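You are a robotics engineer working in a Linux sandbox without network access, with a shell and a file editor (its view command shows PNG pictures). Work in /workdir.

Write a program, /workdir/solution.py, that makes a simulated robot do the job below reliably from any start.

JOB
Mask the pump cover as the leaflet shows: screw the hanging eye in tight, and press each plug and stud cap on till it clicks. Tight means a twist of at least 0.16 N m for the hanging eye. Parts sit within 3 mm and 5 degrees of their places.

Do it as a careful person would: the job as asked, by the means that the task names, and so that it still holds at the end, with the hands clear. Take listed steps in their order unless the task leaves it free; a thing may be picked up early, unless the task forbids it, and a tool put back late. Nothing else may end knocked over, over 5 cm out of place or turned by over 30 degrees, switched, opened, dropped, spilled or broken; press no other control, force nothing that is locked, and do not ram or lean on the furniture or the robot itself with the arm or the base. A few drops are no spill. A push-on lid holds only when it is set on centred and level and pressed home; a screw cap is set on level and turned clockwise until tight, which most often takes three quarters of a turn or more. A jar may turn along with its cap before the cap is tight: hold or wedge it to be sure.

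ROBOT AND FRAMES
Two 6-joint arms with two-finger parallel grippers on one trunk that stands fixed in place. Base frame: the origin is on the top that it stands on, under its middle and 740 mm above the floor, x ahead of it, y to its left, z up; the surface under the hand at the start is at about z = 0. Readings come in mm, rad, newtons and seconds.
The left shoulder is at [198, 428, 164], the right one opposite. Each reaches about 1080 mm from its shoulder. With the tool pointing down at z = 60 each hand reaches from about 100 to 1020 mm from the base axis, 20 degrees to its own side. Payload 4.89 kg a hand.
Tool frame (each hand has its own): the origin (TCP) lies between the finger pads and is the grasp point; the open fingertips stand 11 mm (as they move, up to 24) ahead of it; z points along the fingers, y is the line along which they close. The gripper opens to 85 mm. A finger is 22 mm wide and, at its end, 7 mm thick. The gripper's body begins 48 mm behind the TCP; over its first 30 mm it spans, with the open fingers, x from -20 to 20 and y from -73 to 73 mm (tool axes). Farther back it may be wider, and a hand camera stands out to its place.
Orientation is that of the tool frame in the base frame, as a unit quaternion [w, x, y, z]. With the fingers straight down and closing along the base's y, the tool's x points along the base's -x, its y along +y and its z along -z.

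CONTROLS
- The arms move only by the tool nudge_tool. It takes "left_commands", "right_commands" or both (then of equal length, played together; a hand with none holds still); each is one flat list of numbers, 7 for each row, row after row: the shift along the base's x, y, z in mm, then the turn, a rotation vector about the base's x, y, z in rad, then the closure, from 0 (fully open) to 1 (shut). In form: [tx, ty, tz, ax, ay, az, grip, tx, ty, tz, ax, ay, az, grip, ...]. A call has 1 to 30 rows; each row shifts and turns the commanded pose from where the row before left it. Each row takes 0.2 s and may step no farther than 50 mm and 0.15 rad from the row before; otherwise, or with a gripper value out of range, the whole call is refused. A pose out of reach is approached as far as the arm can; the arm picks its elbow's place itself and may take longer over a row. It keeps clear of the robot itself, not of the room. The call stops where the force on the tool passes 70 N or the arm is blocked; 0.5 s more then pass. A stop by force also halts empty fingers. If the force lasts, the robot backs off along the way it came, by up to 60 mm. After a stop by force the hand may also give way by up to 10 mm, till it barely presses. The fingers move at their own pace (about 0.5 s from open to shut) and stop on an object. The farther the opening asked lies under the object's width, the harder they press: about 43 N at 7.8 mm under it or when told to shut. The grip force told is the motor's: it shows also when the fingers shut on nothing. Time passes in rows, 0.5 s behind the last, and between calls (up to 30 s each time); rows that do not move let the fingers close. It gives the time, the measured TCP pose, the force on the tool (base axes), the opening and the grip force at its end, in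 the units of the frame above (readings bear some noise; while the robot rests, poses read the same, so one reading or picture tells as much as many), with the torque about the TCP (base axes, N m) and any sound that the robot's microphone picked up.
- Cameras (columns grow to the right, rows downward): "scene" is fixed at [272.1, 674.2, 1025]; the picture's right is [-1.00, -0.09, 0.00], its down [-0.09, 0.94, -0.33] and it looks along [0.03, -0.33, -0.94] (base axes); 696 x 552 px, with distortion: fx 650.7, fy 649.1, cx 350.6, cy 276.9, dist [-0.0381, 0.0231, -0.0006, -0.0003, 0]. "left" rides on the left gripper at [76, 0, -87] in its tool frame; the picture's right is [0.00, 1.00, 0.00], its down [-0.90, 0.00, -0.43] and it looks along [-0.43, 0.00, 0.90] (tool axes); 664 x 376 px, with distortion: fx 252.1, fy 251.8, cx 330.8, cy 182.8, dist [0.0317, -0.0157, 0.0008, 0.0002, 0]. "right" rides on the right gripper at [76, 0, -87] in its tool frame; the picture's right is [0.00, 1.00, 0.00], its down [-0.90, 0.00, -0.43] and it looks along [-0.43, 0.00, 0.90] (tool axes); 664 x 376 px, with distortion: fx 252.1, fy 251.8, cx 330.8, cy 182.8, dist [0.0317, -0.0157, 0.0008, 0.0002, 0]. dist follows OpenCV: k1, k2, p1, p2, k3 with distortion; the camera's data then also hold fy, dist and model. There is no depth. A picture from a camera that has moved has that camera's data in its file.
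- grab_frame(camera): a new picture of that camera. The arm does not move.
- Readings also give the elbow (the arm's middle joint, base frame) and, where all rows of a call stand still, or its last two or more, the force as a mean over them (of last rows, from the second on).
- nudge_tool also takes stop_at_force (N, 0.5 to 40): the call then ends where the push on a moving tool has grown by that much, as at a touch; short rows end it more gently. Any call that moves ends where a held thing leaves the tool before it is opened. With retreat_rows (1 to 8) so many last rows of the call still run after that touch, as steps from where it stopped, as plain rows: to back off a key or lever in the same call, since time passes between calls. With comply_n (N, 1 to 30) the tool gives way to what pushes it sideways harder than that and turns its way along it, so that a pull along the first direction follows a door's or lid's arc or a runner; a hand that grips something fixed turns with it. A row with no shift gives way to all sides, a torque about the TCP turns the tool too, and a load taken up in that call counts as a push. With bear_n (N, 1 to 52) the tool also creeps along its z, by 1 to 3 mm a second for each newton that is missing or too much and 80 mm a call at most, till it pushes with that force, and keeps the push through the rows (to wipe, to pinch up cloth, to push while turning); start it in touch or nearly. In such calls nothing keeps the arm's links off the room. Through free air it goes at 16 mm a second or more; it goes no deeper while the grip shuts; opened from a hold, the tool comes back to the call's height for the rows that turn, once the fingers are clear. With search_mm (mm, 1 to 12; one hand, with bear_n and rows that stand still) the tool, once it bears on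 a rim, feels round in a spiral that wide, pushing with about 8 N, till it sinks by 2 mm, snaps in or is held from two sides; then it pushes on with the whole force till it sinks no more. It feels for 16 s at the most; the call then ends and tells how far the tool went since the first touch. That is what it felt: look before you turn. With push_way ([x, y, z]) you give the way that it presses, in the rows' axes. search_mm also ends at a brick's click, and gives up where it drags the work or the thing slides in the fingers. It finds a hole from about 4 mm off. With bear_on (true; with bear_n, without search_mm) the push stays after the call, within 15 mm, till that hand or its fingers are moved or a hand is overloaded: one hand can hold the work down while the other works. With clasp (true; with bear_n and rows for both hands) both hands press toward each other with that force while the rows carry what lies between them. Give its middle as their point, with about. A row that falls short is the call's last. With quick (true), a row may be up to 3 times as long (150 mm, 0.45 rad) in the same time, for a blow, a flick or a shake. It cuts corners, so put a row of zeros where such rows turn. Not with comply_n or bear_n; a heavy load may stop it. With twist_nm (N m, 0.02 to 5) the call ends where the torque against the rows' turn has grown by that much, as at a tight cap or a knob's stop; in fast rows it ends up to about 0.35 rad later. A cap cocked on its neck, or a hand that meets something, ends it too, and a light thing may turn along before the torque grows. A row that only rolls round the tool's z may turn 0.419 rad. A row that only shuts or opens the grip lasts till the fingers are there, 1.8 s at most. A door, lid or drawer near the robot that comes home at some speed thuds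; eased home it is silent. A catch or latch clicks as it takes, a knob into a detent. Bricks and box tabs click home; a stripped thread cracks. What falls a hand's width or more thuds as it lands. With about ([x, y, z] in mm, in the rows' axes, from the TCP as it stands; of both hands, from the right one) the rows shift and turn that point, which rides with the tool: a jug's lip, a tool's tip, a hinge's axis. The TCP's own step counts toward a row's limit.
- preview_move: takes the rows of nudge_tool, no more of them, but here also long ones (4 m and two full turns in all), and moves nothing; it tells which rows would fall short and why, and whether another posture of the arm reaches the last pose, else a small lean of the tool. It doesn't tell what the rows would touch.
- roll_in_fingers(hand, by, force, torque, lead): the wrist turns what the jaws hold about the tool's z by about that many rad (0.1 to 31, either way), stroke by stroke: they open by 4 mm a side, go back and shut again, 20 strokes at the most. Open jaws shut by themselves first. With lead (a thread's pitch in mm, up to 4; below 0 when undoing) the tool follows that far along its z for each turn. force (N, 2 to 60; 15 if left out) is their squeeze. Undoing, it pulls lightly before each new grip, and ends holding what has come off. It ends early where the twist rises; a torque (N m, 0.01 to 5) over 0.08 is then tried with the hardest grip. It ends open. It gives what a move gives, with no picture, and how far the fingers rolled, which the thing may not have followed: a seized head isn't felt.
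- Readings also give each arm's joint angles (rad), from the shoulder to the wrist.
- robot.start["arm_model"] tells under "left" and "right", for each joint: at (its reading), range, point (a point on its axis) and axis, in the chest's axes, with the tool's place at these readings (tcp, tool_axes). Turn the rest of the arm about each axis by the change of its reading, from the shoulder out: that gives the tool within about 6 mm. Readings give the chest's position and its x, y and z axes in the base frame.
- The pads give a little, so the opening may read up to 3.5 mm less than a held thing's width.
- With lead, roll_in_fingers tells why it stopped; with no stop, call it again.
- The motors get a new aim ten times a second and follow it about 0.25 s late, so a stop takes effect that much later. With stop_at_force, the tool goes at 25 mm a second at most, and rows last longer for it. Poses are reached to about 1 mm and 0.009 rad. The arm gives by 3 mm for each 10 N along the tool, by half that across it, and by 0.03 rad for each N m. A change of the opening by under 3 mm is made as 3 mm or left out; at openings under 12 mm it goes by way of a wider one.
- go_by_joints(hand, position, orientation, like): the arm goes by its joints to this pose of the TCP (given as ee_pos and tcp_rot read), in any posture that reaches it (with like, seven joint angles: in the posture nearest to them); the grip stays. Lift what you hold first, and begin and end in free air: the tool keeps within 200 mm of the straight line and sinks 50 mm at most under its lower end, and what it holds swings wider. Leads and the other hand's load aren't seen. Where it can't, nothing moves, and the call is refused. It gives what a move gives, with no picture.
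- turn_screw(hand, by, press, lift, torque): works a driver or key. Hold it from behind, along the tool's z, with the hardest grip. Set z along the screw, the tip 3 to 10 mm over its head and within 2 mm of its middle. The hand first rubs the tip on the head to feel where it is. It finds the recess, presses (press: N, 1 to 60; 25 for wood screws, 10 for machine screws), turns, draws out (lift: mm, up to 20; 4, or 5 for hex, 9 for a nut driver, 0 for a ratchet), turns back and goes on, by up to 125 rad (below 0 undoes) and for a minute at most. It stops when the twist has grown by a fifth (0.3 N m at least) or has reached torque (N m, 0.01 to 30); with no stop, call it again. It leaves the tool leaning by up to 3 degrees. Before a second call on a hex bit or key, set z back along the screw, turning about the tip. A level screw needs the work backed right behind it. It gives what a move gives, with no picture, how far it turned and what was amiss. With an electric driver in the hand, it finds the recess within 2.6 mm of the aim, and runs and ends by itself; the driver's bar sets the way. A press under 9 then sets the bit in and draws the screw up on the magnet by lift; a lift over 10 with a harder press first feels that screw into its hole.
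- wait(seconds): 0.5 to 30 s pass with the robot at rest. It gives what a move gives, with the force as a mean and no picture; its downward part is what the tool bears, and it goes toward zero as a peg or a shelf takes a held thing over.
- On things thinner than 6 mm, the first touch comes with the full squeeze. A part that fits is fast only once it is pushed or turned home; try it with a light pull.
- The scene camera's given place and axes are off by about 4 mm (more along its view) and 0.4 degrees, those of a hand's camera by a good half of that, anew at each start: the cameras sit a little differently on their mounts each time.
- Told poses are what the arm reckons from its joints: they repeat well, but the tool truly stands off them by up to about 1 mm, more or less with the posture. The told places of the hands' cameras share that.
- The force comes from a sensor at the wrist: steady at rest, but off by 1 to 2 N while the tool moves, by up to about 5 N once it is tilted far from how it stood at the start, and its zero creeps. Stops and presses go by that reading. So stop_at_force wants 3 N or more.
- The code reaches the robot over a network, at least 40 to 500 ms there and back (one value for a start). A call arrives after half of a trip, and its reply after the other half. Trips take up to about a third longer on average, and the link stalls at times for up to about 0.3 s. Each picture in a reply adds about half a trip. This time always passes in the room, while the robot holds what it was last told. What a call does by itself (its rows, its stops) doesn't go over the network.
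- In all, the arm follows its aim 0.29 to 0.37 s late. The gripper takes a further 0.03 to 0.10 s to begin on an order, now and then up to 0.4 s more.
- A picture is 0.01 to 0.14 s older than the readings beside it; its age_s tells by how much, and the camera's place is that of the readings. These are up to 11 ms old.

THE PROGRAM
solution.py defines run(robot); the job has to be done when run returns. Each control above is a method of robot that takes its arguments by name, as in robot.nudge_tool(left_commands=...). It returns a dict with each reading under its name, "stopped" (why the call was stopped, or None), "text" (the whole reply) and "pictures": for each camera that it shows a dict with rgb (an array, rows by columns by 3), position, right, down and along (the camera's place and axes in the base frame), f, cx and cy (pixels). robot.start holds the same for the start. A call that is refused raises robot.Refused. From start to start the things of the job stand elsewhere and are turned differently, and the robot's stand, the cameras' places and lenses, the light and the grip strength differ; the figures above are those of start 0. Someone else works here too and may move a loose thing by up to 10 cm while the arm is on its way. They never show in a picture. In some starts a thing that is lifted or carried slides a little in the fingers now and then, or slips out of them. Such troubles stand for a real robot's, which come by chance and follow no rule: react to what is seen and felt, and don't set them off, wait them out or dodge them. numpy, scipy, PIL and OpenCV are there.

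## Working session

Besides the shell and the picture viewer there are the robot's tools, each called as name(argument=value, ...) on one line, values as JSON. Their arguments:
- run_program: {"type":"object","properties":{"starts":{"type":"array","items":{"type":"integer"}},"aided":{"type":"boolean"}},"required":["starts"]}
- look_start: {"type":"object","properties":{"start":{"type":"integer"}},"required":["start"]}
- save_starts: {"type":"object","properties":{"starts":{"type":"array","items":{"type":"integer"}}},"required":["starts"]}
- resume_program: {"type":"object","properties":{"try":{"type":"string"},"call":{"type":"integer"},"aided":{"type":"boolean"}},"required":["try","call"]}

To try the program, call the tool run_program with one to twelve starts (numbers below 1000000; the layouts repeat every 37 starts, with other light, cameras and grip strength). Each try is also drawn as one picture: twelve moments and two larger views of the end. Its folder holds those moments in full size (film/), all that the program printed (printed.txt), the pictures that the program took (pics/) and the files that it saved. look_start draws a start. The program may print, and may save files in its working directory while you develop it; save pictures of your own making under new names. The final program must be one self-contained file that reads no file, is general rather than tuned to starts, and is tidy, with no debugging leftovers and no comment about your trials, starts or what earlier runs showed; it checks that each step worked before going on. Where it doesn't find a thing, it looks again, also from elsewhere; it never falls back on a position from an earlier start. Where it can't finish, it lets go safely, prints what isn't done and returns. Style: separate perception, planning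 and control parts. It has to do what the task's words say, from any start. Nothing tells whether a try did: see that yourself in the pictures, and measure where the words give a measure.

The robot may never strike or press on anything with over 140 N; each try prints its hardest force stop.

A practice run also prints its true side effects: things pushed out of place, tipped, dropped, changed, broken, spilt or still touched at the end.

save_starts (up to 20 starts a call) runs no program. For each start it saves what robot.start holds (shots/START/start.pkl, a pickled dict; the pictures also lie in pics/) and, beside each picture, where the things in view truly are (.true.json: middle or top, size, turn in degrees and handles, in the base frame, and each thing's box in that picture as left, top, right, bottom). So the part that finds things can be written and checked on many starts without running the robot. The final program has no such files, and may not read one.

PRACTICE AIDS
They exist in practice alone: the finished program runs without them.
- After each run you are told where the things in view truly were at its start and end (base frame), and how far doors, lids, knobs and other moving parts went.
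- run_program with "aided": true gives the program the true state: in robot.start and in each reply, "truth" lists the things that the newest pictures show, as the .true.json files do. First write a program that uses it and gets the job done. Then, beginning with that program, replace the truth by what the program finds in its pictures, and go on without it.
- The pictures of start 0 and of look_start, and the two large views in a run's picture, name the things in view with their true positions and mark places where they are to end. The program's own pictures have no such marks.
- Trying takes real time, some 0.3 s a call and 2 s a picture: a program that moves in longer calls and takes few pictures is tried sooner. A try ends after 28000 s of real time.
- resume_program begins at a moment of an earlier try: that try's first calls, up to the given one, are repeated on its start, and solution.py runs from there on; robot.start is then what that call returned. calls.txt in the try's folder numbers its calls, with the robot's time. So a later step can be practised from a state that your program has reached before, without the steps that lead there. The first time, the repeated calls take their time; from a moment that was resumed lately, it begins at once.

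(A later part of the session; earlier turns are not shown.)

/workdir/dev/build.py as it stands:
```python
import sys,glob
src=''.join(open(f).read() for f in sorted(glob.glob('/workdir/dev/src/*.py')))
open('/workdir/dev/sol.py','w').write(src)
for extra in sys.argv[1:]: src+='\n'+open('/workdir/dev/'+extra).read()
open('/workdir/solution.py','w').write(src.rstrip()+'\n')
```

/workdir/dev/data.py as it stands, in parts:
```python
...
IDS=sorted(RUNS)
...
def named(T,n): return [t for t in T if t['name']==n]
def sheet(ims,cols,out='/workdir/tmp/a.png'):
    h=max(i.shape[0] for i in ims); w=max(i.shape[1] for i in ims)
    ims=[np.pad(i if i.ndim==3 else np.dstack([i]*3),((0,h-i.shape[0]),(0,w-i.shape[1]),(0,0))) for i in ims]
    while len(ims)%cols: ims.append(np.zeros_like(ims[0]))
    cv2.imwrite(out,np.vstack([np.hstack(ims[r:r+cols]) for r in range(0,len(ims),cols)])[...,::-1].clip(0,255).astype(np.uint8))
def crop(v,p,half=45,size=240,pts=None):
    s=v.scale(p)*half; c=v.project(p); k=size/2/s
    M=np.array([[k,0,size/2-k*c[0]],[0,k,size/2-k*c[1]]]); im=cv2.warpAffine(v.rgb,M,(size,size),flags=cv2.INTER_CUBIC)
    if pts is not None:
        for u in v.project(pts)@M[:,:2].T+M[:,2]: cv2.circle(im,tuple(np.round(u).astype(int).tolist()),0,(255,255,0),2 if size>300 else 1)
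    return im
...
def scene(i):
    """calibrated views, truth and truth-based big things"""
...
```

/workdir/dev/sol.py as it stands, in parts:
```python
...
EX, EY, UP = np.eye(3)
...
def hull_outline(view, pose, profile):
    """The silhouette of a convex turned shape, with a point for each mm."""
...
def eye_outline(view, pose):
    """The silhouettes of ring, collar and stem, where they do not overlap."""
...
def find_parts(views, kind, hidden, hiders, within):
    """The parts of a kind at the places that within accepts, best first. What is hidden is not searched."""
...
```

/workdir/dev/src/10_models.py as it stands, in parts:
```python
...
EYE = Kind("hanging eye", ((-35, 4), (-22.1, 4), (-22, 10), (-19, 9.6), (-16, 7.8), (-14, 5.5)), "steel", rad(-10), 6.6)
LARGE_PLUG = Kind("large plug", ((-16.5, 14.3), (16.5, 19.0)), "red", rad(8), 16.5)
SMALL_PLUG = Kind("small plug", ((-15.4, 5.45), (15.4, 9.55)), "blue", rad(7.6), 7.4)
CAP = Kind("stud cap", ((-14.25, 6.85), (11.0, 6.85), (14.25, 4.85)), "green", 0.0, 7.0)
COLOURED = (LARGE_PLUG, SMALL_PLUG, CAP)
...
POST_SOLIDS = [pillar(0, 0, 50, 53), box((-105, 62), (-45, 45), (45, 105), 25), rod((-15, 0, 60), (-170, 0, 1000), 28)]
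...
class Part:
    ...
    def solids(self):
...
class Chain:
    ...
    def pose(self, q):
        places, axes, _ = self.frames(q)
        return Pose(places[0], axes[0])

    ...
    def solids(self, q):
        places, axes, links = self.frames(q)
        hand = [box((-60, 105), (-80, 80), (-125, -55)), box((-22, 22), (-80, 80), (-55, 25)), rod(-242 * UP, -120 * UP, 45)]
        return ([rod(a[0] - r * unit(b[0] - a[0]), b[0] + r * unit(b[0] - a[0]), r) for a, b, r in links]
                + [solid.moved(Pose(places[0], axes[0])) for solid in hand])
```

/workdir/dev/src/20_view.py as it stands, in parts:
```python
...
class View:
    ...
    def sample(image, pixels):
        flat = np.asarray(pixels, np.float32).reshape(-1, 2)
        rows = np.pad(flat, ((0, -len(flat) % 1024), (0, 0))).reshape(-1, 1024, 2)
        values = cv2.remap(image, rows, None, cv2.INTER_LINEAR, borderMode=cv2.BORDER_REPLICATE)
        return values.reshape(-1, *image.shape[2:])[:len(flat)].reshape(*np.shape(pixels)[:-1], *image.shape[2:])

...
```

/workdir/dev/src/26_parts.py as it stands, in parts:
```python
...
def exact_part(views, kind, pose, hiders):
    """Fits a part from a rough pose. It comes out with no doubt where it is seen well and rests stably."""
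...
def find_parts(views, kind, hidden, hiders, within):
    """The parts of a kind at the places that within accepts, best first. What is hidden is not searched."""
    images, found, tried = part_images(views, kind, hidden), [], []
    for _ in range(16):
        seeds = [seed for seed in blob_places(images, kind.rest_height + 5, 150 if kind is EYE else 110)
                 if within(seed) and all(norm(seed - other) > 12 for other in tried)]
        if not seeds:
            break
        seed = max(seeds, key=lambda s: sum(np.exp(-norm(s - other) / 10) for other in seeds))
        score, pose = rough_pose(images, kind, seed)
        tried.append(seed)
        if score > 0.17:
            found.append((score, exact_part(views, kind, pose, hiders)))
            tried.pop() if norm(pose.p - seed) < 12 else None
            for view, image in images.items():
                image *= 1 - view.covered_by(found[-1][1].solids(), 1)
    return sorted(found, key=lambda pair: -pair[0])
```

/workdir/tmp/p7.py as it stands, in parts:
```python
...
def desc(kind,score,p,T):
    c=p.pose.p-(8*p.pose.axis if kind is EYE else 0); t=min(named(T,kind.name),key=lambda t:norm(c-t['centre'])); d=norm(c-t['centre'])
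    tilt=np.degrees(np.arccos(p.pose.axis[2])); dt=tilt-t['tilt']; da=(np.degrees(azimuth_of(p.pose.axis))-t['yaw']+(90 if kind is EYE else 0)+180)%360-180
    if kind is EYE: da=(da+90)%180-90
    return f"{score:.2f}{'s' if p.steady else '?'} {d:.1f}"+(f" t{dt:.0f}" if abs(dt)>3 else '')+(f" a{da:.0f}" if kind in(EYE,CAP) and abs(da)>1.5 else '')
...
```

```bash
cd /workdir && cat dev/src/30_motion.py dev/src/40_arm.py; cat dev/x_survey.py dev/x_record.py dev/data.py tmp/p7.py
```

```text
# ======================================================================================
# Planning: free space
# ======================================================================================

class Failure(Exception):
    """A step that did not work out."""


class Space:
    """Tells where one arm can go among given solids, with a given opening and maybe a part in hand."""
    LINK_MARGIN, SELF_MARGIN = 15.0, 36.0

    def __init__(self, chain, solids, opening, held=None):
        self.chain, self.solids = chain, solids
        self.hand = hand_balls(round(opening))
        if held is not None:
            balls = part_balls(held.kind)
            self.hand = np.vstack([self.hand, np.c_[held.pose(balls[:, :3]), balls[:, 3]]])

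    def _room(self, points, radii):
        """The least distance between the solids and each row of balls; capped where nothing is near."""
        room = np.full(len(points), 60.0)
        middles = points.mean(1)
        spans = (norm(points - middles[:, None], axis=-1) + radii).max(1)
        for solid in self.solids:
            near = solid.distance(middles) - spans < room
            if near.any():
                room[near] = np.minimum(room[near], (solid.distance(points[near]) - radii).min(1))
        return room

    def hand_room(self, places, axes):
        points = places[:, None] + self.hand[:, :3] @ np.swapaxes(axes, 1, 2)
        front = self.hand[:, 2] > -25
        return np.minimum(*(self._room(points[:, group], self.hand[group, 3]) for group in (front, ~front)))

    def link_room(self, places, axes, links):
        def string(chosen):
            shares = [np.linspace(0, 1, 2 + int(norm(b[0] - a[0]) / 40))[:, None] for a, b, _ in chosen]
            return (np.concatenate([a[:, None] + s * (b - a)[:, None] for (a, b, _), s in zip(chosen, shares)], 1),
                    np.concatenate([np.full(len(s), r) for (_, _, r), s in zip(chosen, shares)]))

        def off_link(link, points, radii):
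            a, b, radius = link
            along = (b - a)[:, None]
            share = np.clip(((points - a[:, None]) * along).sum(-1) / (along ** 2).sum(-1), 0, 1)
            return (norm(points - a[:, None] - share[..., None] * along, axis=-1) - radii - radius).min(1)

        room = self._room(*string(links[2:])) - self.LINK_MARGIN
        hand = self.hand[(self.hand[:, 3] >= 4) & (self.hand[:, 2] > -180)]
        hand_points = places[:, None] + hand[:, :3] @ np.swapaxes(axes, 1, 2)
        wrist = string(links[6:])
        gaps = [off_link(link, hand_points, hand[:, 3]) for link in links[:6]] + [off_link(link, *wrist) for link in links[:4]]
        return np.minimum(room, np.min(gaps, 0) - self.SELF_MARGIN)

    def room(self, q):
        """The free room about the arm at each row of joint angles; below zero where it cannot be."""
        places, axes, links = self.chain.frames(q)
        room = np.minimum(self.hand_room(places, axes), 10 + self.link_room(places, axes, links) * 10)
        return np.where(self.chain.allowed(q), room, -100.0)

    def room_at(self, *poses):
        joints = [self.chain.joints(pose) for pose in poses]
        if any(q is None for q in joints) or np.ptp(joints, axis=0).max() > 2:
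            return -100.0
        return float(self.room(np.array(joints)).min())

    def _free(self, a, b, margin):
        """Whether the straight way in joint space keeps the margin, which tapers off at tight ends."""
        count = 2 + int(np.abs(b - a).max() / 0.05)
        shares = np.linspace(0, 1, count)
        if count > 12 and self.room(a + shares[3:-3:4, None] * (b - a)).min() < min(0, *self.room([a, b])) - 1:
            return False
        room = self.room(a + shares[:, None] * (b - a))
        steps = np.arange(count)
        wanted = np.minimum(margin, np.minimum(room[0] - 1 + 2 * steps, room[-1] - 1 + 2 * steps[::-1]))
        return bool((room >= wanted).all())

    def route(self, start, goal, margin=15.0):
        """Joint waypoints from start to goal: straight if free, else the shortest found by one or two detours."""
        if self._free(start, goal, margin):
            return [start, goal]
        rng = np.random.default_rng(0)
        vias = []
        for spread in np.repeat([0.15, 0.3, 0.5, 0.8], 60):
            via = start + rng.uniform(-0.1, 1.1, 6 if spread > 0.2 else 1) * (goal - start) + rng.normal(0, spread, 6) * [0.7, 0.6, 0.6, 0.7, 0.5, 1]
            vias.append(via - [0, 0.1, 0.3, 0.4, 0, 0] * rng.uniform(0, 1.5, 1))
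        vias = np.array(vias)
        vias = vias[self.room(vias) > margin]
        vias = vias[np.argsort(norm(vias - start, axis=1) + norm(vias - goal, axis=1))]
        from_start, to_goal = [], []
        for via in vias[:60]:
            first, second = self._free(start, via, margin), self._free(via, goal, margin)
            if first and second:
                return [start, via, goal]
            from_start += [via] * first
            to_goal += [via] * second
        for a, b in product(from_start[:8], to_goal[:8]):
            if self._free(a, b, margin):
                return [start, a, b, goal]
        raise Failure("no free way for the arm")


def camera_pose(place, axes):
    """The tool pose with these axes that brings the camera to a place."""
    return Pose(place - axes @ CAMERA_IN_TOOL.p, axes)


def viewpoints(space, start, target, distance, count, variety=0.0):
    """Joint angles from which the camera sees a target, over the fingertips, from well spread directions.

    With variety the hand is also turned differently from view to view.
    """
    options = []
    for azimuth, tilt, aside, farther in product(around(12), rad([-12, 18, 48]), (-0.45, 0, 0.45), (1, 1.3, 1.7)):
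        axes = pointing_down(azimuth, tilt)
        offset = axes @ np.array([-0.3, aside, 0.954]) * distance * farther
        q = space.chain.joints(camera_pose(target - offset, axes))
        if q is not None:
            options.append((q, offset, axes, farther))
    joints, offsets, axes, farther = map(np.array, zip(*options))
    lines = target - offsets[:, None] * np.linspace(0.2, 1, 12)[:, None]
    hidden = np.min([solid.distance(lines).min(1) for solid in space.solids + space.chain.solids(start)[:2]], 0) < 8
    merit = np.where(space.room(joints) > 20, 0.0, -np.inf) - 0.6 * (farther - 1) - 1.5 * hidden
    sights, chosen = unit(offsets), []
    for _ in range(count):
        gain = merit - 0.08 * np.abs(joints - (joints[chosen[-1]] if chosen else start)).max(1)
        if chosen:
            gain += np.arccos(np.clip(sights @ sights[chosen].T, -1, 1)).min(1).clip(0, 0.7)
            gain += variety * norm(axes[:, None] - axes[chosen], axis=(2, 3)).min(1)
        else:
            gain -= np.arccos(-sights[:, 2].clip(-1, 1))
        if not np.isfinite(gain.max()):
            raise Failure("no place to look from")
        chosen.append(int(gain.argmax()))
    return list(joints[chosen])


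# ======================================================================================
# Control: one arm
# ======================================================================================

class Link:
    """The line to the robot; keeps its newest readings."""

    def __init__(self, robot):
        self.robot, self.reading = robot, robot.start

    def call(self, control, **arguments):
        try:
            self.reading = getattr(self.robot, control)(**arguments)
        except self.robot.Refused as refusal:
            raise Failure(f"{control} was refused: {refusal}") from refusal
        return self.reading


class Arm:
    """Moves of one arm. Each starts from the measured pose, so errors do not add up."""
    STEP, TURN_STEP, ROLL_STEP, MOST_ROWS = 45.0, 0.14, 0.4, 30

    def __init__(self, link, side):
        self.link, self.side = link, side
        self.chain = Chain(side, link.robot.start)
        self.mount = Mount()
        self.asked = FULL_OPENING
        self.held = None    # the part in the fingers, with its pose in the tool frame

    def _read(self, name):
        return np.array(self.link.reading[f"{self.side}_{name}"], float)

    @property
    def pose(self):
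        return Pose(self._read("ee_pos"), Rotation.from_quat(np.roll(self._read("tcp_rot"), -1)).as_matrix())

    @property
    def joints(self):
        return np.delete(self._read("joint angles"), 2)

    @property
    def force(self):
        return self._read("ft_force")

    @property
    def twist(self):
        return float(self._read("moment")[2])

    @property
    def opening(self):
        return float(self._read("gripper_width"))

    def look(self):
        picture = self.link.robot.grab_frame(camera=self.side)["pictures"][self.side]
        return View(picture, self.mount, self.pose, self.opening)

    def send(self, steps, **options):
        """Plays steps (shift, turn); returns why they were cut short, or None."""
        closure = float(np.clip(1 - self.asked / FULL_OPENING, 0, 1))
        for first in range(0, len(steps), self.MOST_ROWS):
            rows = [float(x) for step in steps[first:first + self.MOST_ROWS] for x in (*step, closure)]
            reply = self.link.call("nudge_tool", **{f"{self.side}_commands": rows}, **options)
            if reply["stopped"]:
                return reply["stopped"]
            if "out of reach" in reply["text"]:
                return "out of reach"
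        return None

    def _through(self, poses, **options):
        return self.send([(*(b.p - a.p), *turn_vector(b.R @ a.R.T)) for a, b in zip(poses, poses[1:])], **options)

    def glide(self, goal, step=STEP, **options):
        """Goes straight to a pose; returns why it was cut short, or None."""
        start = self.pose
        way, swing = start.gap(goal)
        count = int(max(way / step, swing / self.TURN_STEP)) + 1
        return self._through([start.toward(goal, k / count) for k in range(count + 1)], **options)

    def move(self, goal, **options):
        """Goes straight to a pose, through free air."""
        stop = self.glide(goal, **options)
        if stop:
            raise Failure(stop)

    def settle(self, goal, tolerance=0.4):
        """Works off what the last move left of the way to a pose."""
        for _ in range(3):
            way, swing = self.pose.gap(goal)
            if way < tolerance and swing < 0.012:
                return
            self.move(goal)

    def follow(self, waypoints):
        """Goes along straight lines in joint space."""
        poses = [self.chain.pose(waypoints[0])]
        for a, b in zip(waypoints, waypoints[1:]):
            places, axes, _ = self.chain.frames(np.linspace(a, b, 200))
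            swings = Rotation.from_matrix(axes[1:] @ np.swapaxes(axes[:-1], 1, 2)).magnitude()
            effort = np.cumsum(np.maximum.reduce([norm(np.diff(places, axis=0), axis=1) / self.STEP, swings / self.TURN_STEP,
                                                  np.full(199, np.abs(b - a).max() / 199 / 0.2)]) + 1e-9)
            count = int(effort[-1]) + 1
            shares = np.interp(np.arange(1, count + 1) / count * effort[-1], effort, np.arange(1, 200) / 199)
            poses += [self.chain.pose(a + share * (b - a)) for share in shares]
        stop = self._through(poses)
        if stop:
            raise Failure(stop)

    def set_opening(self, opening):
        self.asked = opening
        return self.send([np.zeros(6)])

    def rest(self):
        """Stands still for a moment; returns the mean force."""
        self.link.call("wait", seconds=0.5)
        return self.force


def run(robot):
    link=Link(robot); sc=robot.start['pictures']['scene']
    aim=np.array(sc['position'])+np.array(sc['along'])*(100-sc['position'][2])/sc['along'][2]
    m=1 if aim[1]>0 else -1
    near,far=[Arm(link,s) for s in ('left','right')[::m]]
    U,V=unit([1,m,0]),unit([1,-m,0]); F=flat_pose(0,0,azimuth_of(V))
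    far.move(far.pose.shifted(UP*max(400-far.pose.p[2],1)))
    q=far.joints; far.follow([q,np.array([max(q[0],np.pi/4),-.4,1.0,.6,np.pi/2,q[5]])])
    wall=box((480,900),(-2000,2000),(0,2000)).moved(F)
    unknown=[box((-330,160),(-900,900),(0,70)).moved(F),box((160,480),(-900,900),(0,150)).moved(F),box((230,480),(-900,900),(0,280)).moved(F)]
    fixed=[BENCH,wall]+POST_SOLIDS+far.chain.solids(far.joints)
    sp=Space(near.chain,fixed+unknown,85)
    for u,v in [(680,30),(530,70),(390,20),(250,70),(110,50)]:
        g=near.chain.joints(camera_pose(u*U+v*V+400*UP,pointing_down(azimuth_of(-V),CAMERA_SLANT)))
        near.follow(sp.route(near.joints,g)); near.look()
    T={(t['name'],tuple(t['centre'])):t for n,a,r in robot.log for t in r.get('truth',[])}.values()
    get=lambda n:[t for t in T if t['name']==n]
    fp=lambda t,d=0:flat_pose(*t['centre'][:2],rad(t['yaw']+d))
    c=fp(get('pump cover')[0]); lf=fp(get('leaflet')[0])
    if lf.R[:,1]@V<0: lf=fp(get('leaflet')[0],180)
    lf=lf@Pose(np.array([0,-96.,0]))
    sol=fixed+[s.moved(c) for s in COVER_SOLIDS]+[s.moved(lf) for s in LEAFLET_SOLIDS]
    sol+=[box((-65,65),(-65,65),(0,21)).moved(fp(t)) for t in get('peg board')+get('plug block')]
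    sp=Space(near.chain,sol,85)
    odd=max(get('stud cap'),key=lambda t:abs(t['tilt']-90)+t['centre'][2])
    for p,d,n,va in [(c.p+30*UP,200,4,.4),(np.array(get('hanging eye')[0]['centre']),175,3,0),(np.array(odd['centre']),175,3,0)]:
        for g in viewpoints(sp,near.joints,p,d,n,va):
            near.follow(sp.route(near.joints,g)); near.look()

import pickle as _pickle, time as _time
class _Recorder:
    def __init__(s, robot):
        s._r=robot; s.start=robot.start; s.Refused=robot.Refused; s.log=[('start',{},s._strip(robot.start))]
    @staticmethod
    def _strip(r):
        r=dict(r); r['pictures']={k:{a:b for a,b in v.items() if a!='rgb'} for k,v in r.get('pictures',{}).items()}; return r
    def __getattr__(s, name):
        def call(**a):
            r=getattr(s._r,name)(**a); s.log.append((name,a,s._strip(r))); return r
        return call
_run=run
def run(robot):
    rec=_Recorder(robot); t=_time.time(); c=_time.process_time()
    try: _run(rec)
    finally:
        _pickle.dump(rec.log,open('log.pkl','wb')); print('wall',round(_time.time()-t),'cpu',round(_time.process_time()-c))
import pickle,glob,cv2,numpy as np,sys
sys.path.insert(0,'/workdir/dev')
import sol
from sol import *
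np.set_printoptions(precision=2,suppress=True,linewidth=170)
def load(d):
    log=pickle.load(open(d+'/log.pkl','rb')); files=[f for f in sorted(glob.glob(d+'/pics/*.png'),key=lambda f:int(f.split('/')[-1].split('_')[0])) if '/000_' not in f]; k=0
    for n,a,r in log:
        for c,p in r['pictures'].items():
            if n=='start': f=f'{d}/pics/000_{c}.png'
            else: f=files[k]; k+=1
            p['rgb']=cv2.imread(f)[...,::-1].copy()
    return log
def views_of(log):
    V=[]; m={'left':Mount(),'right':Mount()}
    for n,a,r in log:
        if 'left_ee_pos' in r: last=r
        if n=='grab_frame':
            s=a['camera']; P=Pose(np.array(last[s+'_ee_pos']),Rotation.from_quat(np.roll(last[s+'_tcp_rot'],-1)).as_matrix())
            v=View(r['pictures'][s],m[s],P,last[s+'_gripper_width']); v.truth=r.get('truth',[]); v.side=s; V.append(v)
    return V
RUNS={int(d.split('start')[1]):d for d in sorted(glob.glob('/workdir/runs/01[6-9]_start*'))}
IDS=sorted(RUNS)
def data(i):
    log=load(RUNS[i]); V=views_of(log); T={}
    for v in V[:5][::-1]:
        for t in v.truth: T[(t['name'],tuple(t['centre']))]=t
    return log,V,list(T.values())
def named(T,n): return [t for t in T if t['name']==n]
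def sheet(ims,cols,out='/workdir/tmp/a.png'):
    h=max(i.shape[0] for i in ims); w=max(i.shape[1] for i in ims)
    ims=[np.pad(i if i.ndim==3 else np.dstack([i]*3),((0,h-i.shape[0]),(0,w-i.shape[1]),(0,0))) for i in ims]
    while len(ims)%cols: ims.append(np.zeros_like(ims[0]))
    cv2.imwrite(out,np.vstack([np.hstack(ims[r:r+cols]) for r in range(0,len(ims),cols)])[...,::-1].clip(0,255).astype(np.uint8))
def crop(v,p,half=45,size=240,pts=None):
    s=v.scale(p)*half; c=v.project(p); k=size/2/s
    M=np.array([[k,0,size/2-k*c[0]],[0,k,size/2-k*c[1]]]); im=cv2.warpAffine(v.rgb,M,(size,size),flags=cv2.INTER_CUBIC)
    if pts is not None:
        for u in v.project(pts)@M[:,:2].T+M[:,2]: cv2.circle(im,tuple(np.round(u).astype(int).tolist()),0,(255,255,0),2 if size>300 else 1)
    return im
CAL=pickle.load(open('/workdir/tmp/cal.pkl','rb'))
def scene(i):
    """calibrated views, truth and truth-based big things"""
    log,V,T=data(i); V[0].mount.step=CAL[i][2]; S=type('S',(),{})(); S.log=log; S.m=m=1 if V[0].side=='left' else -1; S.U,S.W=unit([1,m,0]),unit([1,-m,0])
    fp=lambda t,d=0:flat_pose(*t['centre'][:2],rad(t['yaw']+d))
    S.cover=Pose(*CAL[i][:2]); t=named(T,'leaflet')[0]; lf=fp(t) if fp(t).R[:,1]@S.W>0 else fp(t,180); S.leaflet=lf@Pose(np.array([0,-96.,0]))
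    S.block=fp(named(T,'plug block')[0]); S.board=fp(named(T,'peg board')[0]); S.chain=Chain(V[0].side,log[0][2])
    mv=lambda L,P:[s.moved(P) for s in L]
    S.cs,S.ls,S.hs=mv(COVER_SOLIDS,S.cover),mv(LEAFLET_SOLIDS,S.leaflet),mv(BLOCK_SOLIDS,S.block)+mv(BOARD_SOLIDS,S.board)
    return V,T,S
import sys,time; sys.path.insert(0,'/workdir/dev')
from data import *
def desc(kind,score,p,T):
    c=p.pose.p-(8*p.pose.axis if kind is EYE else 0); t=min(named(T,kind.name),key=lambda t:norm(c-t['centre'])); d=norm(c-t['centre'])
    tilt=np.degrees(np.arccos(p.pose.axis[2])); dt=tilt-t['tilt']; da=(np.degrees(azimuth_of(p.pose.axis))-t['yaw']+(90 if kind is EYE else 0)+180)%360-180
    if kind is EYE: da=(da+90)%180-90
    return f"{score:.2f}{'s' if p.steady else '?'} {d:.1f}"+(f" t{dt:.0f}" if abs(dt)>3 else '')+(f" a{da:.0f}" if kind in(EYE,CAP) and abs(da)>1.5 else '')
if __name__=='__main__':
  for i in map(int,sys.argv[1:]) if sys.argv[1:] else IDS:
    V,T,S=scene(i); t0=time.time(); o=f'{i}'
    base=S.chain.solids(np.zeros(6))[:2]
    for kind in (EYE,)+COLOURED:
        F=find_parts(V[:5],kind,S.ls+POST_SOLIDS+base+(S.cs if kind is EYE else []),S.cs+S.hs,lambda p:-250<p@S.U<950 and -340<p@S.W<420)
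        o+=' | '+', '.join(desc(kind,s,p,T) for s,p in F)
    print(o,f'{time.time()-t0:.1f}s',flush=True)
```

```bash
cd /workdir && export OMP_NUM_THREADS=1 && python3 - <<'E'
import re
p='dev/src/20_view.py'; s=open(p).read()
s=s.replace("[:len(flat)].reshape(*np.shape(pixels)[:-1], *image.shape[2:])","[:len(flat)].reshape(np.shape(pixels)[:-1] + image.shape[2:])")
open(p,'w').write(s)
p='dev/src/26_parts.py'; s=open(p).read()
s=s.replace("""        tried.append(seed)
        if score > 0.17:
            found.append((score, exact_part(views, kind, pose, hiders)))
            tried.pop() if norm(pose.p - seed) < 12 else None
""","""        if score <= 0.17 or norm(pose.p - seed) > 12:
            tried.append(seed)
        if score > 0.17:
            found.append((score, exact_part(views, kind, pose, hiders)))
""")
open(p,'w').write(s)
E
python3 dev/build.py; timeout 560 python3 tmp/p7.py 0 1 2 3 4 5 6 7 8 9 10 11
```

```text
0 | 0.42s 0.7 | 0.33s 1.4 | 0.41s 1.1, 0.38s 0.4 | 0.49? 1.5 t-11 a-10, 0.33? 1.7 t-21 a-2, 0.31s 0.5, 0.30s 0.2 2.4s
1 | 0.41? 2.9 a7, 0.25? 149.4 t-7 a26, 0.25? 170.9 t51 a10, 0.24? 135.9 t32 a47, 0.21? 70.5 t5 a18, 0.20? 150.0 t21 a57, 0.19? 106.4 t41, 0.18? 166.7 t28 a37, 0.18? 531.6 t-28 a27 | 0.26? 7.2 t135 | 0.44s 1.3, 0.43s 1.4 | 0.45s 0.4, 0.44s 0.7, 0.44s 0.9, 0.42s 0.8 5.0s
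2 | 0.40s 0.6 a3, 0.18? 432.2 t17 a48 | 0.23s 0.6 | 0.37s 1.1, 0.35s 0.8 | 0.46s 1.3 a99, 0.35? 1.4 a-91, 0.34s 0.7 a-2, 0.34s 0.8 3.2s
3 | 0.46s 0.9 a2, 0.22? 499.1 t18 a-44 | 0.25? 3.6 t138 | 0.40s 0.6, 0.38s 1.7 | 0.47s 1.2 a-56, 0.34s 1.0, 0.31? 1.6 t-16 a-177, 0.28s 1.7 2.6s
4 | 0.34? 2.0 a9 | 0.25? 18.3 t141 | 0.40s 1.2, 0.40s 0.9 | 0.39s 0.9, 0.39s 2.4, 0.37s 1.6, 0.37s 1.0 3.4s
5 | 0.45s 0.7 a-2, 0.19? 134.5 t-74 a77 | 0.27? 3.6 t9 | 0.39s 1.8, 0.38s 1.4 | 0.37s 0.8, 0.36? 1.6 t-3 a-175, 0.35? 6.1 t-63 a137, 0.32s 0.8, 0.18? 12.1 t-73 a70 4.1s
6 | 0.45s 0.6 a2, 0.18? 399.0 t37 a-34 | 0.25s 1.2 | 0.42s 0.9, 0.41s 0.8 | 0.41s 0.9 a-100, 0.37s 2.4 a-180, 0.37? 0.7 t-13 a176, 0.35? 0.7 t-8 a-2 3.9s
7 | 0.40s 1.7, 0.20? 655.4 t-79 a22, 0.17? 711.9 t-41 a54 | 0.23s 1.3 | 0.42s 2.3, 0.40s 1.4 | 0.35s 1.2, 0.34? 3.2 t-14 a-2, 0.32s 1.1, 0.32s 0.9 3.7s
8 | 0.43s 1.6, 0.32? 297.0 t-96 a-84, 0.19? 164.4 t27 a33, 0.17? 226.5 a28 | 0.27? 2.6 t8 | 0.38s 0.4, 0.36s 1.3 | 0.48s 1.9 a-53, 0.36s 2.1, 0.36? 6.8 t45 a-15, 0.35s 1.2 3.8s
9 | 0.49? 1.9, 0.23? 148.9 t52 a55, 0.21? 153.5 t31 a-10, 0.20? 86.4 t-85 a36, 0.20? 660.4 t53 a-90, 0.19? 137.5 t22, 0.19? 677.1 t-74 a-2, 0.17? 596.4 t-71 a71, 0.17? 183.1 t-45 a-16 | 0.29? 3.6 t126 | 0.44s 1.1, 0.43s 1.9 | 0.43s 1.1, 0.40? 1.2 a-140, 0.40? 3.7 t30 a92, 0.38s 0.7 6.5s
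10 | 0.48s 0.4 a-2, 0.27? 176.2 t-63 a18, 0.20? 173.9 t-5 a49, 0.19? 186.1 t58 a-28, 0.18? 204.2 t-65 a-4 | 0.32? 9.5 t39 | 0.40s 1.0, 0.37s 0.8 | 0.37s 1.3, 0.37? 2.4 t-23 a-173, 0.36s 1.4, 0.35s 0.9 5.6s
11 | 0.47? 3.2 t9, 0.22? 90.8 t50 a78, 0.19? 592.6 t-41 a18, 0.19? 156.8 t70 a-86, 0.18? 100.2 t7, 0.18? 85.6 t22 a-21 | 0.30? 4.1 t126 | 0.45s 2.0, 0.43s 1.6 | 0.46? 1.9 a-15, 0.41s 1.6, 0.40s 1.1 a-89, 0.40? 3.0 a19 5.3s
```

```bash
cd /workdir && export OMP_NUM_THREADS=1 && cat > tmp/p8.py <<'E'
import sys,time; sys.path.insert(0,'/workdir/dev')
from data import *
i=int(sys.argv[1]); V,T,S=scene(i)
sheet([v.rgb for v in [V[k] for k in (0,1,2,3,4,9,10,11,12)]],3)
E
python3 tmp/p8.py 9
```

```text
(no output)
```

View /workdir/tmp/a.png

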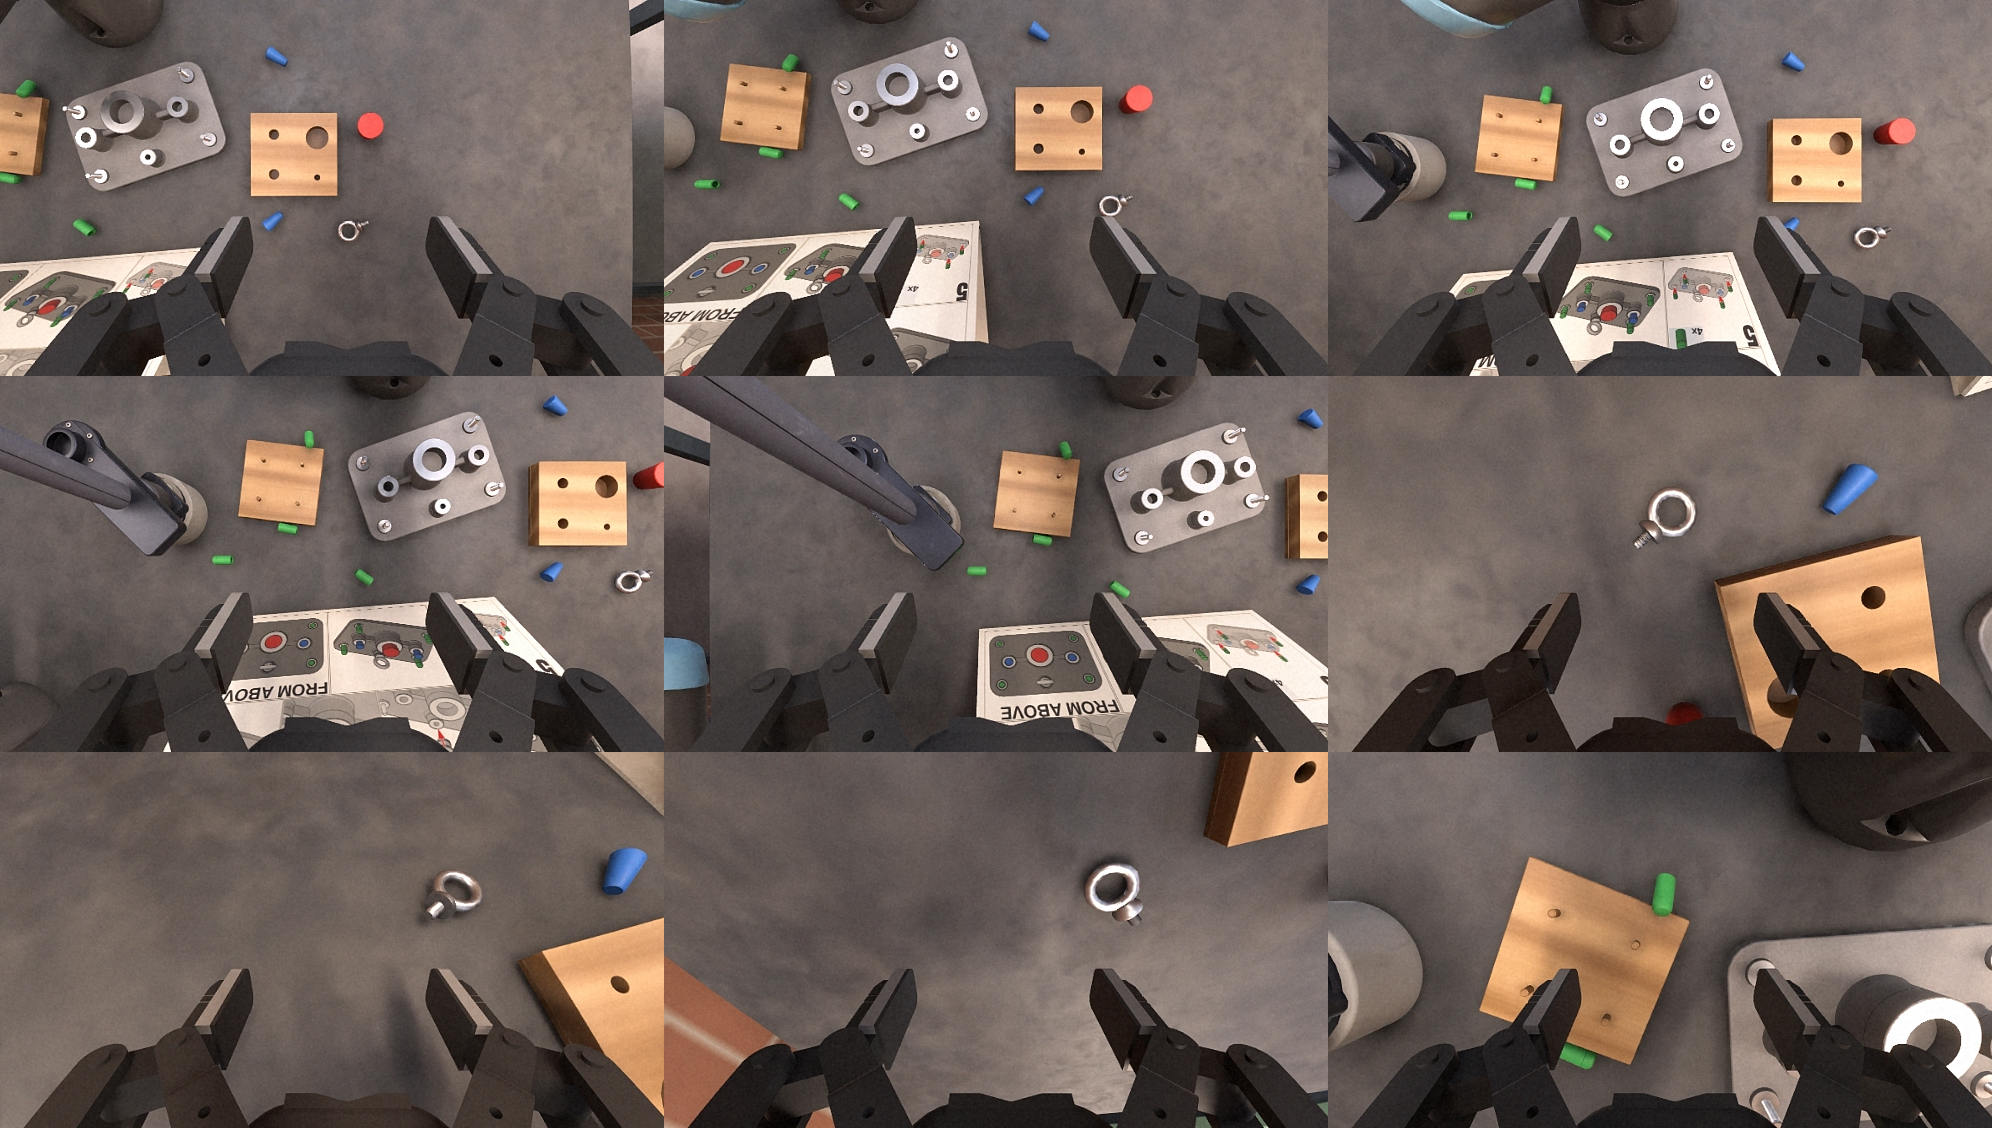

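```bash
cd /workdir && export OMP_NUM_THREADS=1 && cat > tmp/p9.py <<'E'
import sys,time; sys.path.insert(0,'/workdir/dev'); sys.path.insert(0,'/workdir/tmp')
from data import *
from p7 import desc
for i in map(int,sys.argv[1:]) if sys.argv[1:] else IDS:
    V,T,S=scene(i); t0=time.time(); o=f'{i}'
    if len(V)<15: continue
    base=S.chain.solids(np.zeros(6))[:2]
    odd=max(named(T,'stud cap'),key=lambda t:abs(t['tilt']-90)+t['centre'][2])
    for W,c in ((V[9:12],named(T,'hanging eye')[0]['centre']),(V[12:15],odd['centre'])):
        TT=[t for v in W for t in v.truth]
        o+=' ||'
        for kind in (EYE,)+COLOURED:
            F=find_parts(W,kind,S.ls+POST_SOLIDS+base+(S.cs if kind is EYE else []),S.cs+S.hs,lambda p:norm(p[:2]-c[:2])<(130 if kind is not EYE else 50))
            if F: o+=' '+kind.colour[0].upper()+' '+', '.join(desc(kind,s,p,TT+T) for s,p in F)
    print(o,f'{time.time()-t0:.1f}s',flush=True)
E
(timeout 560 python3 tmp/p9.py 0 1 2 3 4 5 6 7 8 9 10 11 12 13 14 15 16 17 > tmp/o1.txt &  timeout 560 python3 tmp/p9.py 18 19 20 21 22 24 25 26 27 28 29 30 32 33 34 35 36 > tmp/o2.txt; wait); cat tmp/o1.txt tmp/o2.txt
```

```text
0 || S 0.42s 0.7 G 0.41s 0.5, 0.41s 0.5 || G 0.49s 0.9 a-13 1.2s
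1 || S 0.39s 0.5, 0.20? 35.7 t-69 a24, 0.19? 59.3 t18 a34 B 0.52s 0.5 || S 0.19? 403.6 t-45 a43 G 0.49? 1.9 a-180, 0.48? 1.0, 0.46? 1.2 1.5s
2 || S 0.40s 0.1 a2 R 0.35? 13.4 t117 || S 0.25? 435.9 t35 a33 G 0.48s 0.5 a-81, 0.44s 0.6, 0.41s 0.9 a-91 1.4s
3 || S 0.44s 0.3 || G 0.47s 0.9 a-57, 0.47s 0.7 0.9s
4 || S 0.37? 1.4 a6, 0.17? 35.1 t-24 a-73 || G 0.41s 1.3 0.9s
5 || S 0.42s 0.2 || G 0.44? 1.0 a180, 0.42s 0.8, 0.40s 1.3 1.0s
6 || S 0.46s 0.6 B 0.45s 0.5 || G 0.45? 0.8 a-99, 0.43? 1.8 a-180, 0.43s 0.4 1.1s
7 || S 0.43s 0.7 a2 || G 0.42s 2.4 a-180, 0.42s 1.8 a180 0.7s
8 || S 0.43s 0.7 || S 0.20? 342.4 t28 a-63 G 0.49s 1.5 a-53, 0.49s 1.9 0.9s
9 || S 0.42s 0.7 B 0.48? 0.8 t4 || G 0.46? 0.7 a-142 0.9s
10 || S 0.46s 0.1 B 0.46s 0.8 G 0.49s 3.2 a-179 || G 0.45s 0.9, 0.43s 0.4, 0.40s 0.9 1.1s
11 || S 0.46s 1.7 || G 0.47? 1.0 a19, 0.46? 1.2 a-17 0.7s
12 || S 0.28? 14.7 t68 a-44, 0.19? 31.8 t121 a-16, 0.19? 35.8 t153 a-17, 0.19? 57.1 t11 a-5 || G 0.45s 0.9 1.6s
13 || S 0.40s 0.5, 0.21? 30.2 t24 a-79 B 0.45s 0.7, 0.42s 0.9 || S 0.26? 378.0 t60 a67, 0.23? 377.0 t38 a-38, 0.19? 377.0 t60 a19 G 0.45s 0.7, 0.44s 0.4, 0.42s 0.6 a92 2.3s
14 || S 0.44s 1.8 a-3 R 0.32? 13.6 t107 || S 0.17? 517.4 t-35 a-80 G 0.47? 0.5 a38, 0.44s 0.2 1.2s
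15 || S 0.43s 0.9 || G 0.44s 0.4, 0.42s 0.7 0.7s
16 || S 0.43s 0.4, 0.21? 55.7 t-28 a-54 R 0.24? 4.4 t139 B 0.44? 1.2 || G 0.50s 1.0 a91, 0.48s 0.3 a90 1.5s
17 || S 0.42s 1.4, 0.18? 62.9 t-5 a-18 || S 0.25? 371.7 t9 a-74 G 0.49s 0.9 a-43, 0.48s 3.3 a89 1.1s
18 || S 0.43s 1.4, 0.19? 32.0 t-53 a-76 || G 0.52? 5.1 t-33 a-45, 0.44s 1.8, 0.42? 0.6 a74 1.2s
19 || S 0.38s 1.3 a2, 0.24? 39.5 t-66 a-27, 0.19? 24.9 t51 a-73 B 0.46? 1.1 t-4 || G 0.45s 0.8 1.0s
20 || S 0.43s 1.4 a3 R 0.37? 5.6 t163 B 0.43s 0.6 || G 0.39s 0.5 0.9s
21 || S 0.40s 0.9, 0.24? 57.4 t26 a-44, 0.20? 50.7 t-26 a-16, 0.20? 37.4 t-81 a34 B 0.40? 6.5 t85 || G 0.48? 10.7 t-44 a-81, 0.44s 0.2 a-91, 0.31? 8.3 t-40 a-112 1.5s
22 || S 0.37? 0.8 a20 B 0.42s 0.5 || G 0.40? 0.9 0.8s
24 || S 0.44s 1.2, 0.20? 39.8 t40 a10 || G 0.42s 0.6, 0.41s 0.1 a-90 1.1s
25 || S 0.41s 1.2, 0.22? 28.2 t-72 a3 || G 0.45s 0.1 0.8s
26 || S 0.43s 0.2, 0.20? 56.1 t21 a26 || S 0.25? 419.2 t43 a-54 G 0.46s 0.7, 0.45s 1.4, 0.45s 1.0 1.5s
27 || S 0.43s 0.7 || S 0.19? 358.2 t52 a41 G 0.46s 0.4 a37 0.8s
28 || S 0.39s 0.7 R 0.29? 13.8 t130 || 0.7s
29 || S 0.40s 0.9, 0.20? 31.0 t-47 a44, 0.18? 71.4 t-42 a68 || S 0.21? 389.0 t-21 a-30 G 0.46s 0.4, 0.44s 0.3 1.4s
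30 || S 0.41s 1.1 a-2 B 0.42s 1.3 || G 0.50s 0.6 a20, 0.44s 2.4 a162 1.0s
32 || S 0.42s 0.8, 0.19? 50.1 t72 a-55, 0.18? 56.6 t-35 a-55 B 0.45s 0.5 || G 0.46s 1.1, 0.43s 1.0 a90 1.5s
33 || S 0.42s 0.7, 0.18? 26.0 t-66 a-23 R 0.30s 1.0 || G 0.50s 0.4, 0.48s 0.6 a47, 0.43s 0.6 1.8s
34 || S 0.48s 0.5 || S 0.23? 429.7 t-76 a22 G 0.50s 0.6 a-55 0.8s
35 || S 0.36s 0.8, 0.21? 36.6 t71 a-52, 0.19? 45.2 t-42 a-46 || B 0.47s 0.9 G 0.51s 0.9, 0.48s 0.5 a-41, 0.43s 0.6 1.3s
36 || S 0.46s 0.7 R 0.29? 18.3 t149 || G 0.44? 0.8 1.1s
```

```bash
cd /workdir && export OMP_NUM_THREADS=1 && cat > tmp/p10.py <<'E'
import sys,time; sys.path.insert(0,'/workdir/dev'); sys.path.insert(0,'/workdir/tmp')
from data import *
from p7 import desc
def overlay(v,p,size=200,half=32):
    pts=(eye_outline(v,p.pose) if p.kind is EYE else hull_outline(v,p.pose,p.kind.profile))[0]
    pts=np.vstack([pts[::2],np.outer(np.linspace(0,p.kind.top,12),UP)])
    return crop(v,p.pose.p,half,size,p.pose(pts))
if __name__=='__main__':
  ims=[]
  for a in sys.argv[1:]:
    i,w,k=a.split(','); i=int(i); kind={'S':EYE,'R':LARGE_PLUG,'B':SMALL_PLUG,'G':CAP}[k]
    V,T,S=scene(i)
    base=S.chain.solids(np.zeros(6))[:2]
    odd=max(named(T,'stud cap'),key=lambda t:abs(t['tilt']-90)+t['centre'][2])
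    W,c=(V[9:12],named(T,'hanging eye')[0]['centre']) if w=='e' else (V[12:15],odd['centre'])
    F=find_parts(W,kind,S.ls+POST_SOLIDS+base+(S.cs if kind is EYE else []),S.cs+S.hs,lambda p:norm(p[:2]-c[:2])<(130 if kind is not EYE else 50))
    s,p=min(F,key=lambda f:norm(f[1].pose.p-c))
    print(a,desc(kind,s,p,[t for v in W for t in v.truth]+T),p.pose.p,p.pose.axis)
    for v in W:
        im=overlay(v,p); cv2.putText(im,a,(2,12),0,.45,(255,255,255)); ims.append(im)
  sheet(ims,9)
E
python3 tmp/p10.py 1,c,G 2,c,G 3,c,G 5,c,G 6,c,G 7,c,G 9,c,G 18,c,G 21,c,G 30,c,G 2,e,R 14,e,R 36,e,R 12,e,S 4,e,S 22,e,S 21,e,B 36,c,G
```

```text
1,c,G 0.46? 1.2 [125.32 178.09   7.95] [ 0.93  0.36 -0.03]
2,c,G 0.48s 0.5 a-81 [79.88 58.52 19.  ] [ 1.   -0.09  0.  ]
3,c,G 0.47s 0.9 a-57 [ 67.57 243.69  19.  ] [-0.97 -0.23  0.  ]
5,c,G 0.44? 1.0 a180 [111.98 137.98  15.01] [ 0.48 -0.56  0.67]
6,c,G 0.45? 0.8 a-99 [ 468.26 -361.67   19.7 ] [-0.43 -0.9   0.01]
7,c,G 0.42s 1.8 a180 [109.78 -25.01   7.  ] [0.81 0.59 0.  ]
9,c,G 0.46? 0.7 a-142 [ 71.9  228.71  14.07] [ 0.63 -0.52  0.58]
18,c,G 0.42? 0.6 a74 [135.49  82.74  12.08] [ 0.82 -0.2  -0.54]
21,c,G 0.44s 0.2 a-91 [118.85 203.82   7.  ] [0.37 0.93 0.  ]
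30,c,G 0.50s 0.6 a20 [106.62 166.4   19.  ] [ 0.68 -0.73  0.  ]
2,e,R 0.35? 13.4 t117 [209.79 304.15   5.62] [-0.7  -0.56 -0.45]
14,e,R 0.32? 13.6 t107 [ 302.62 -132.01   22.28] [ 0.92 -0.25 -0.3 ]
36,e,R 0.29? 18.3 t149 [441.88 544.22  34.1 ] [ 0.21  0.47 -0.85]
12,e,S 0.28? 14.7 t68 a-44 [422.08 412.11  25.26] [ 0.95 -0.02  0.3 ]
4,e,S 0.37? 1.4 a6 [ 102.39 -122.79   29.3 ] [0.79 0.28 0.55]
22,e,S 0.37? 0.8 a20 [163.83 104.88  15.51] [0.81 0.52 0.26]
21,e,B 0.40? 6.5 t85 [497.33 202.76   4.58] [-0.08 -0.21 -0.97]
36,c,G 0.44? 0.8 [374.17 144.19   7.8 ] [-0.38 -0.92  0.02]
```

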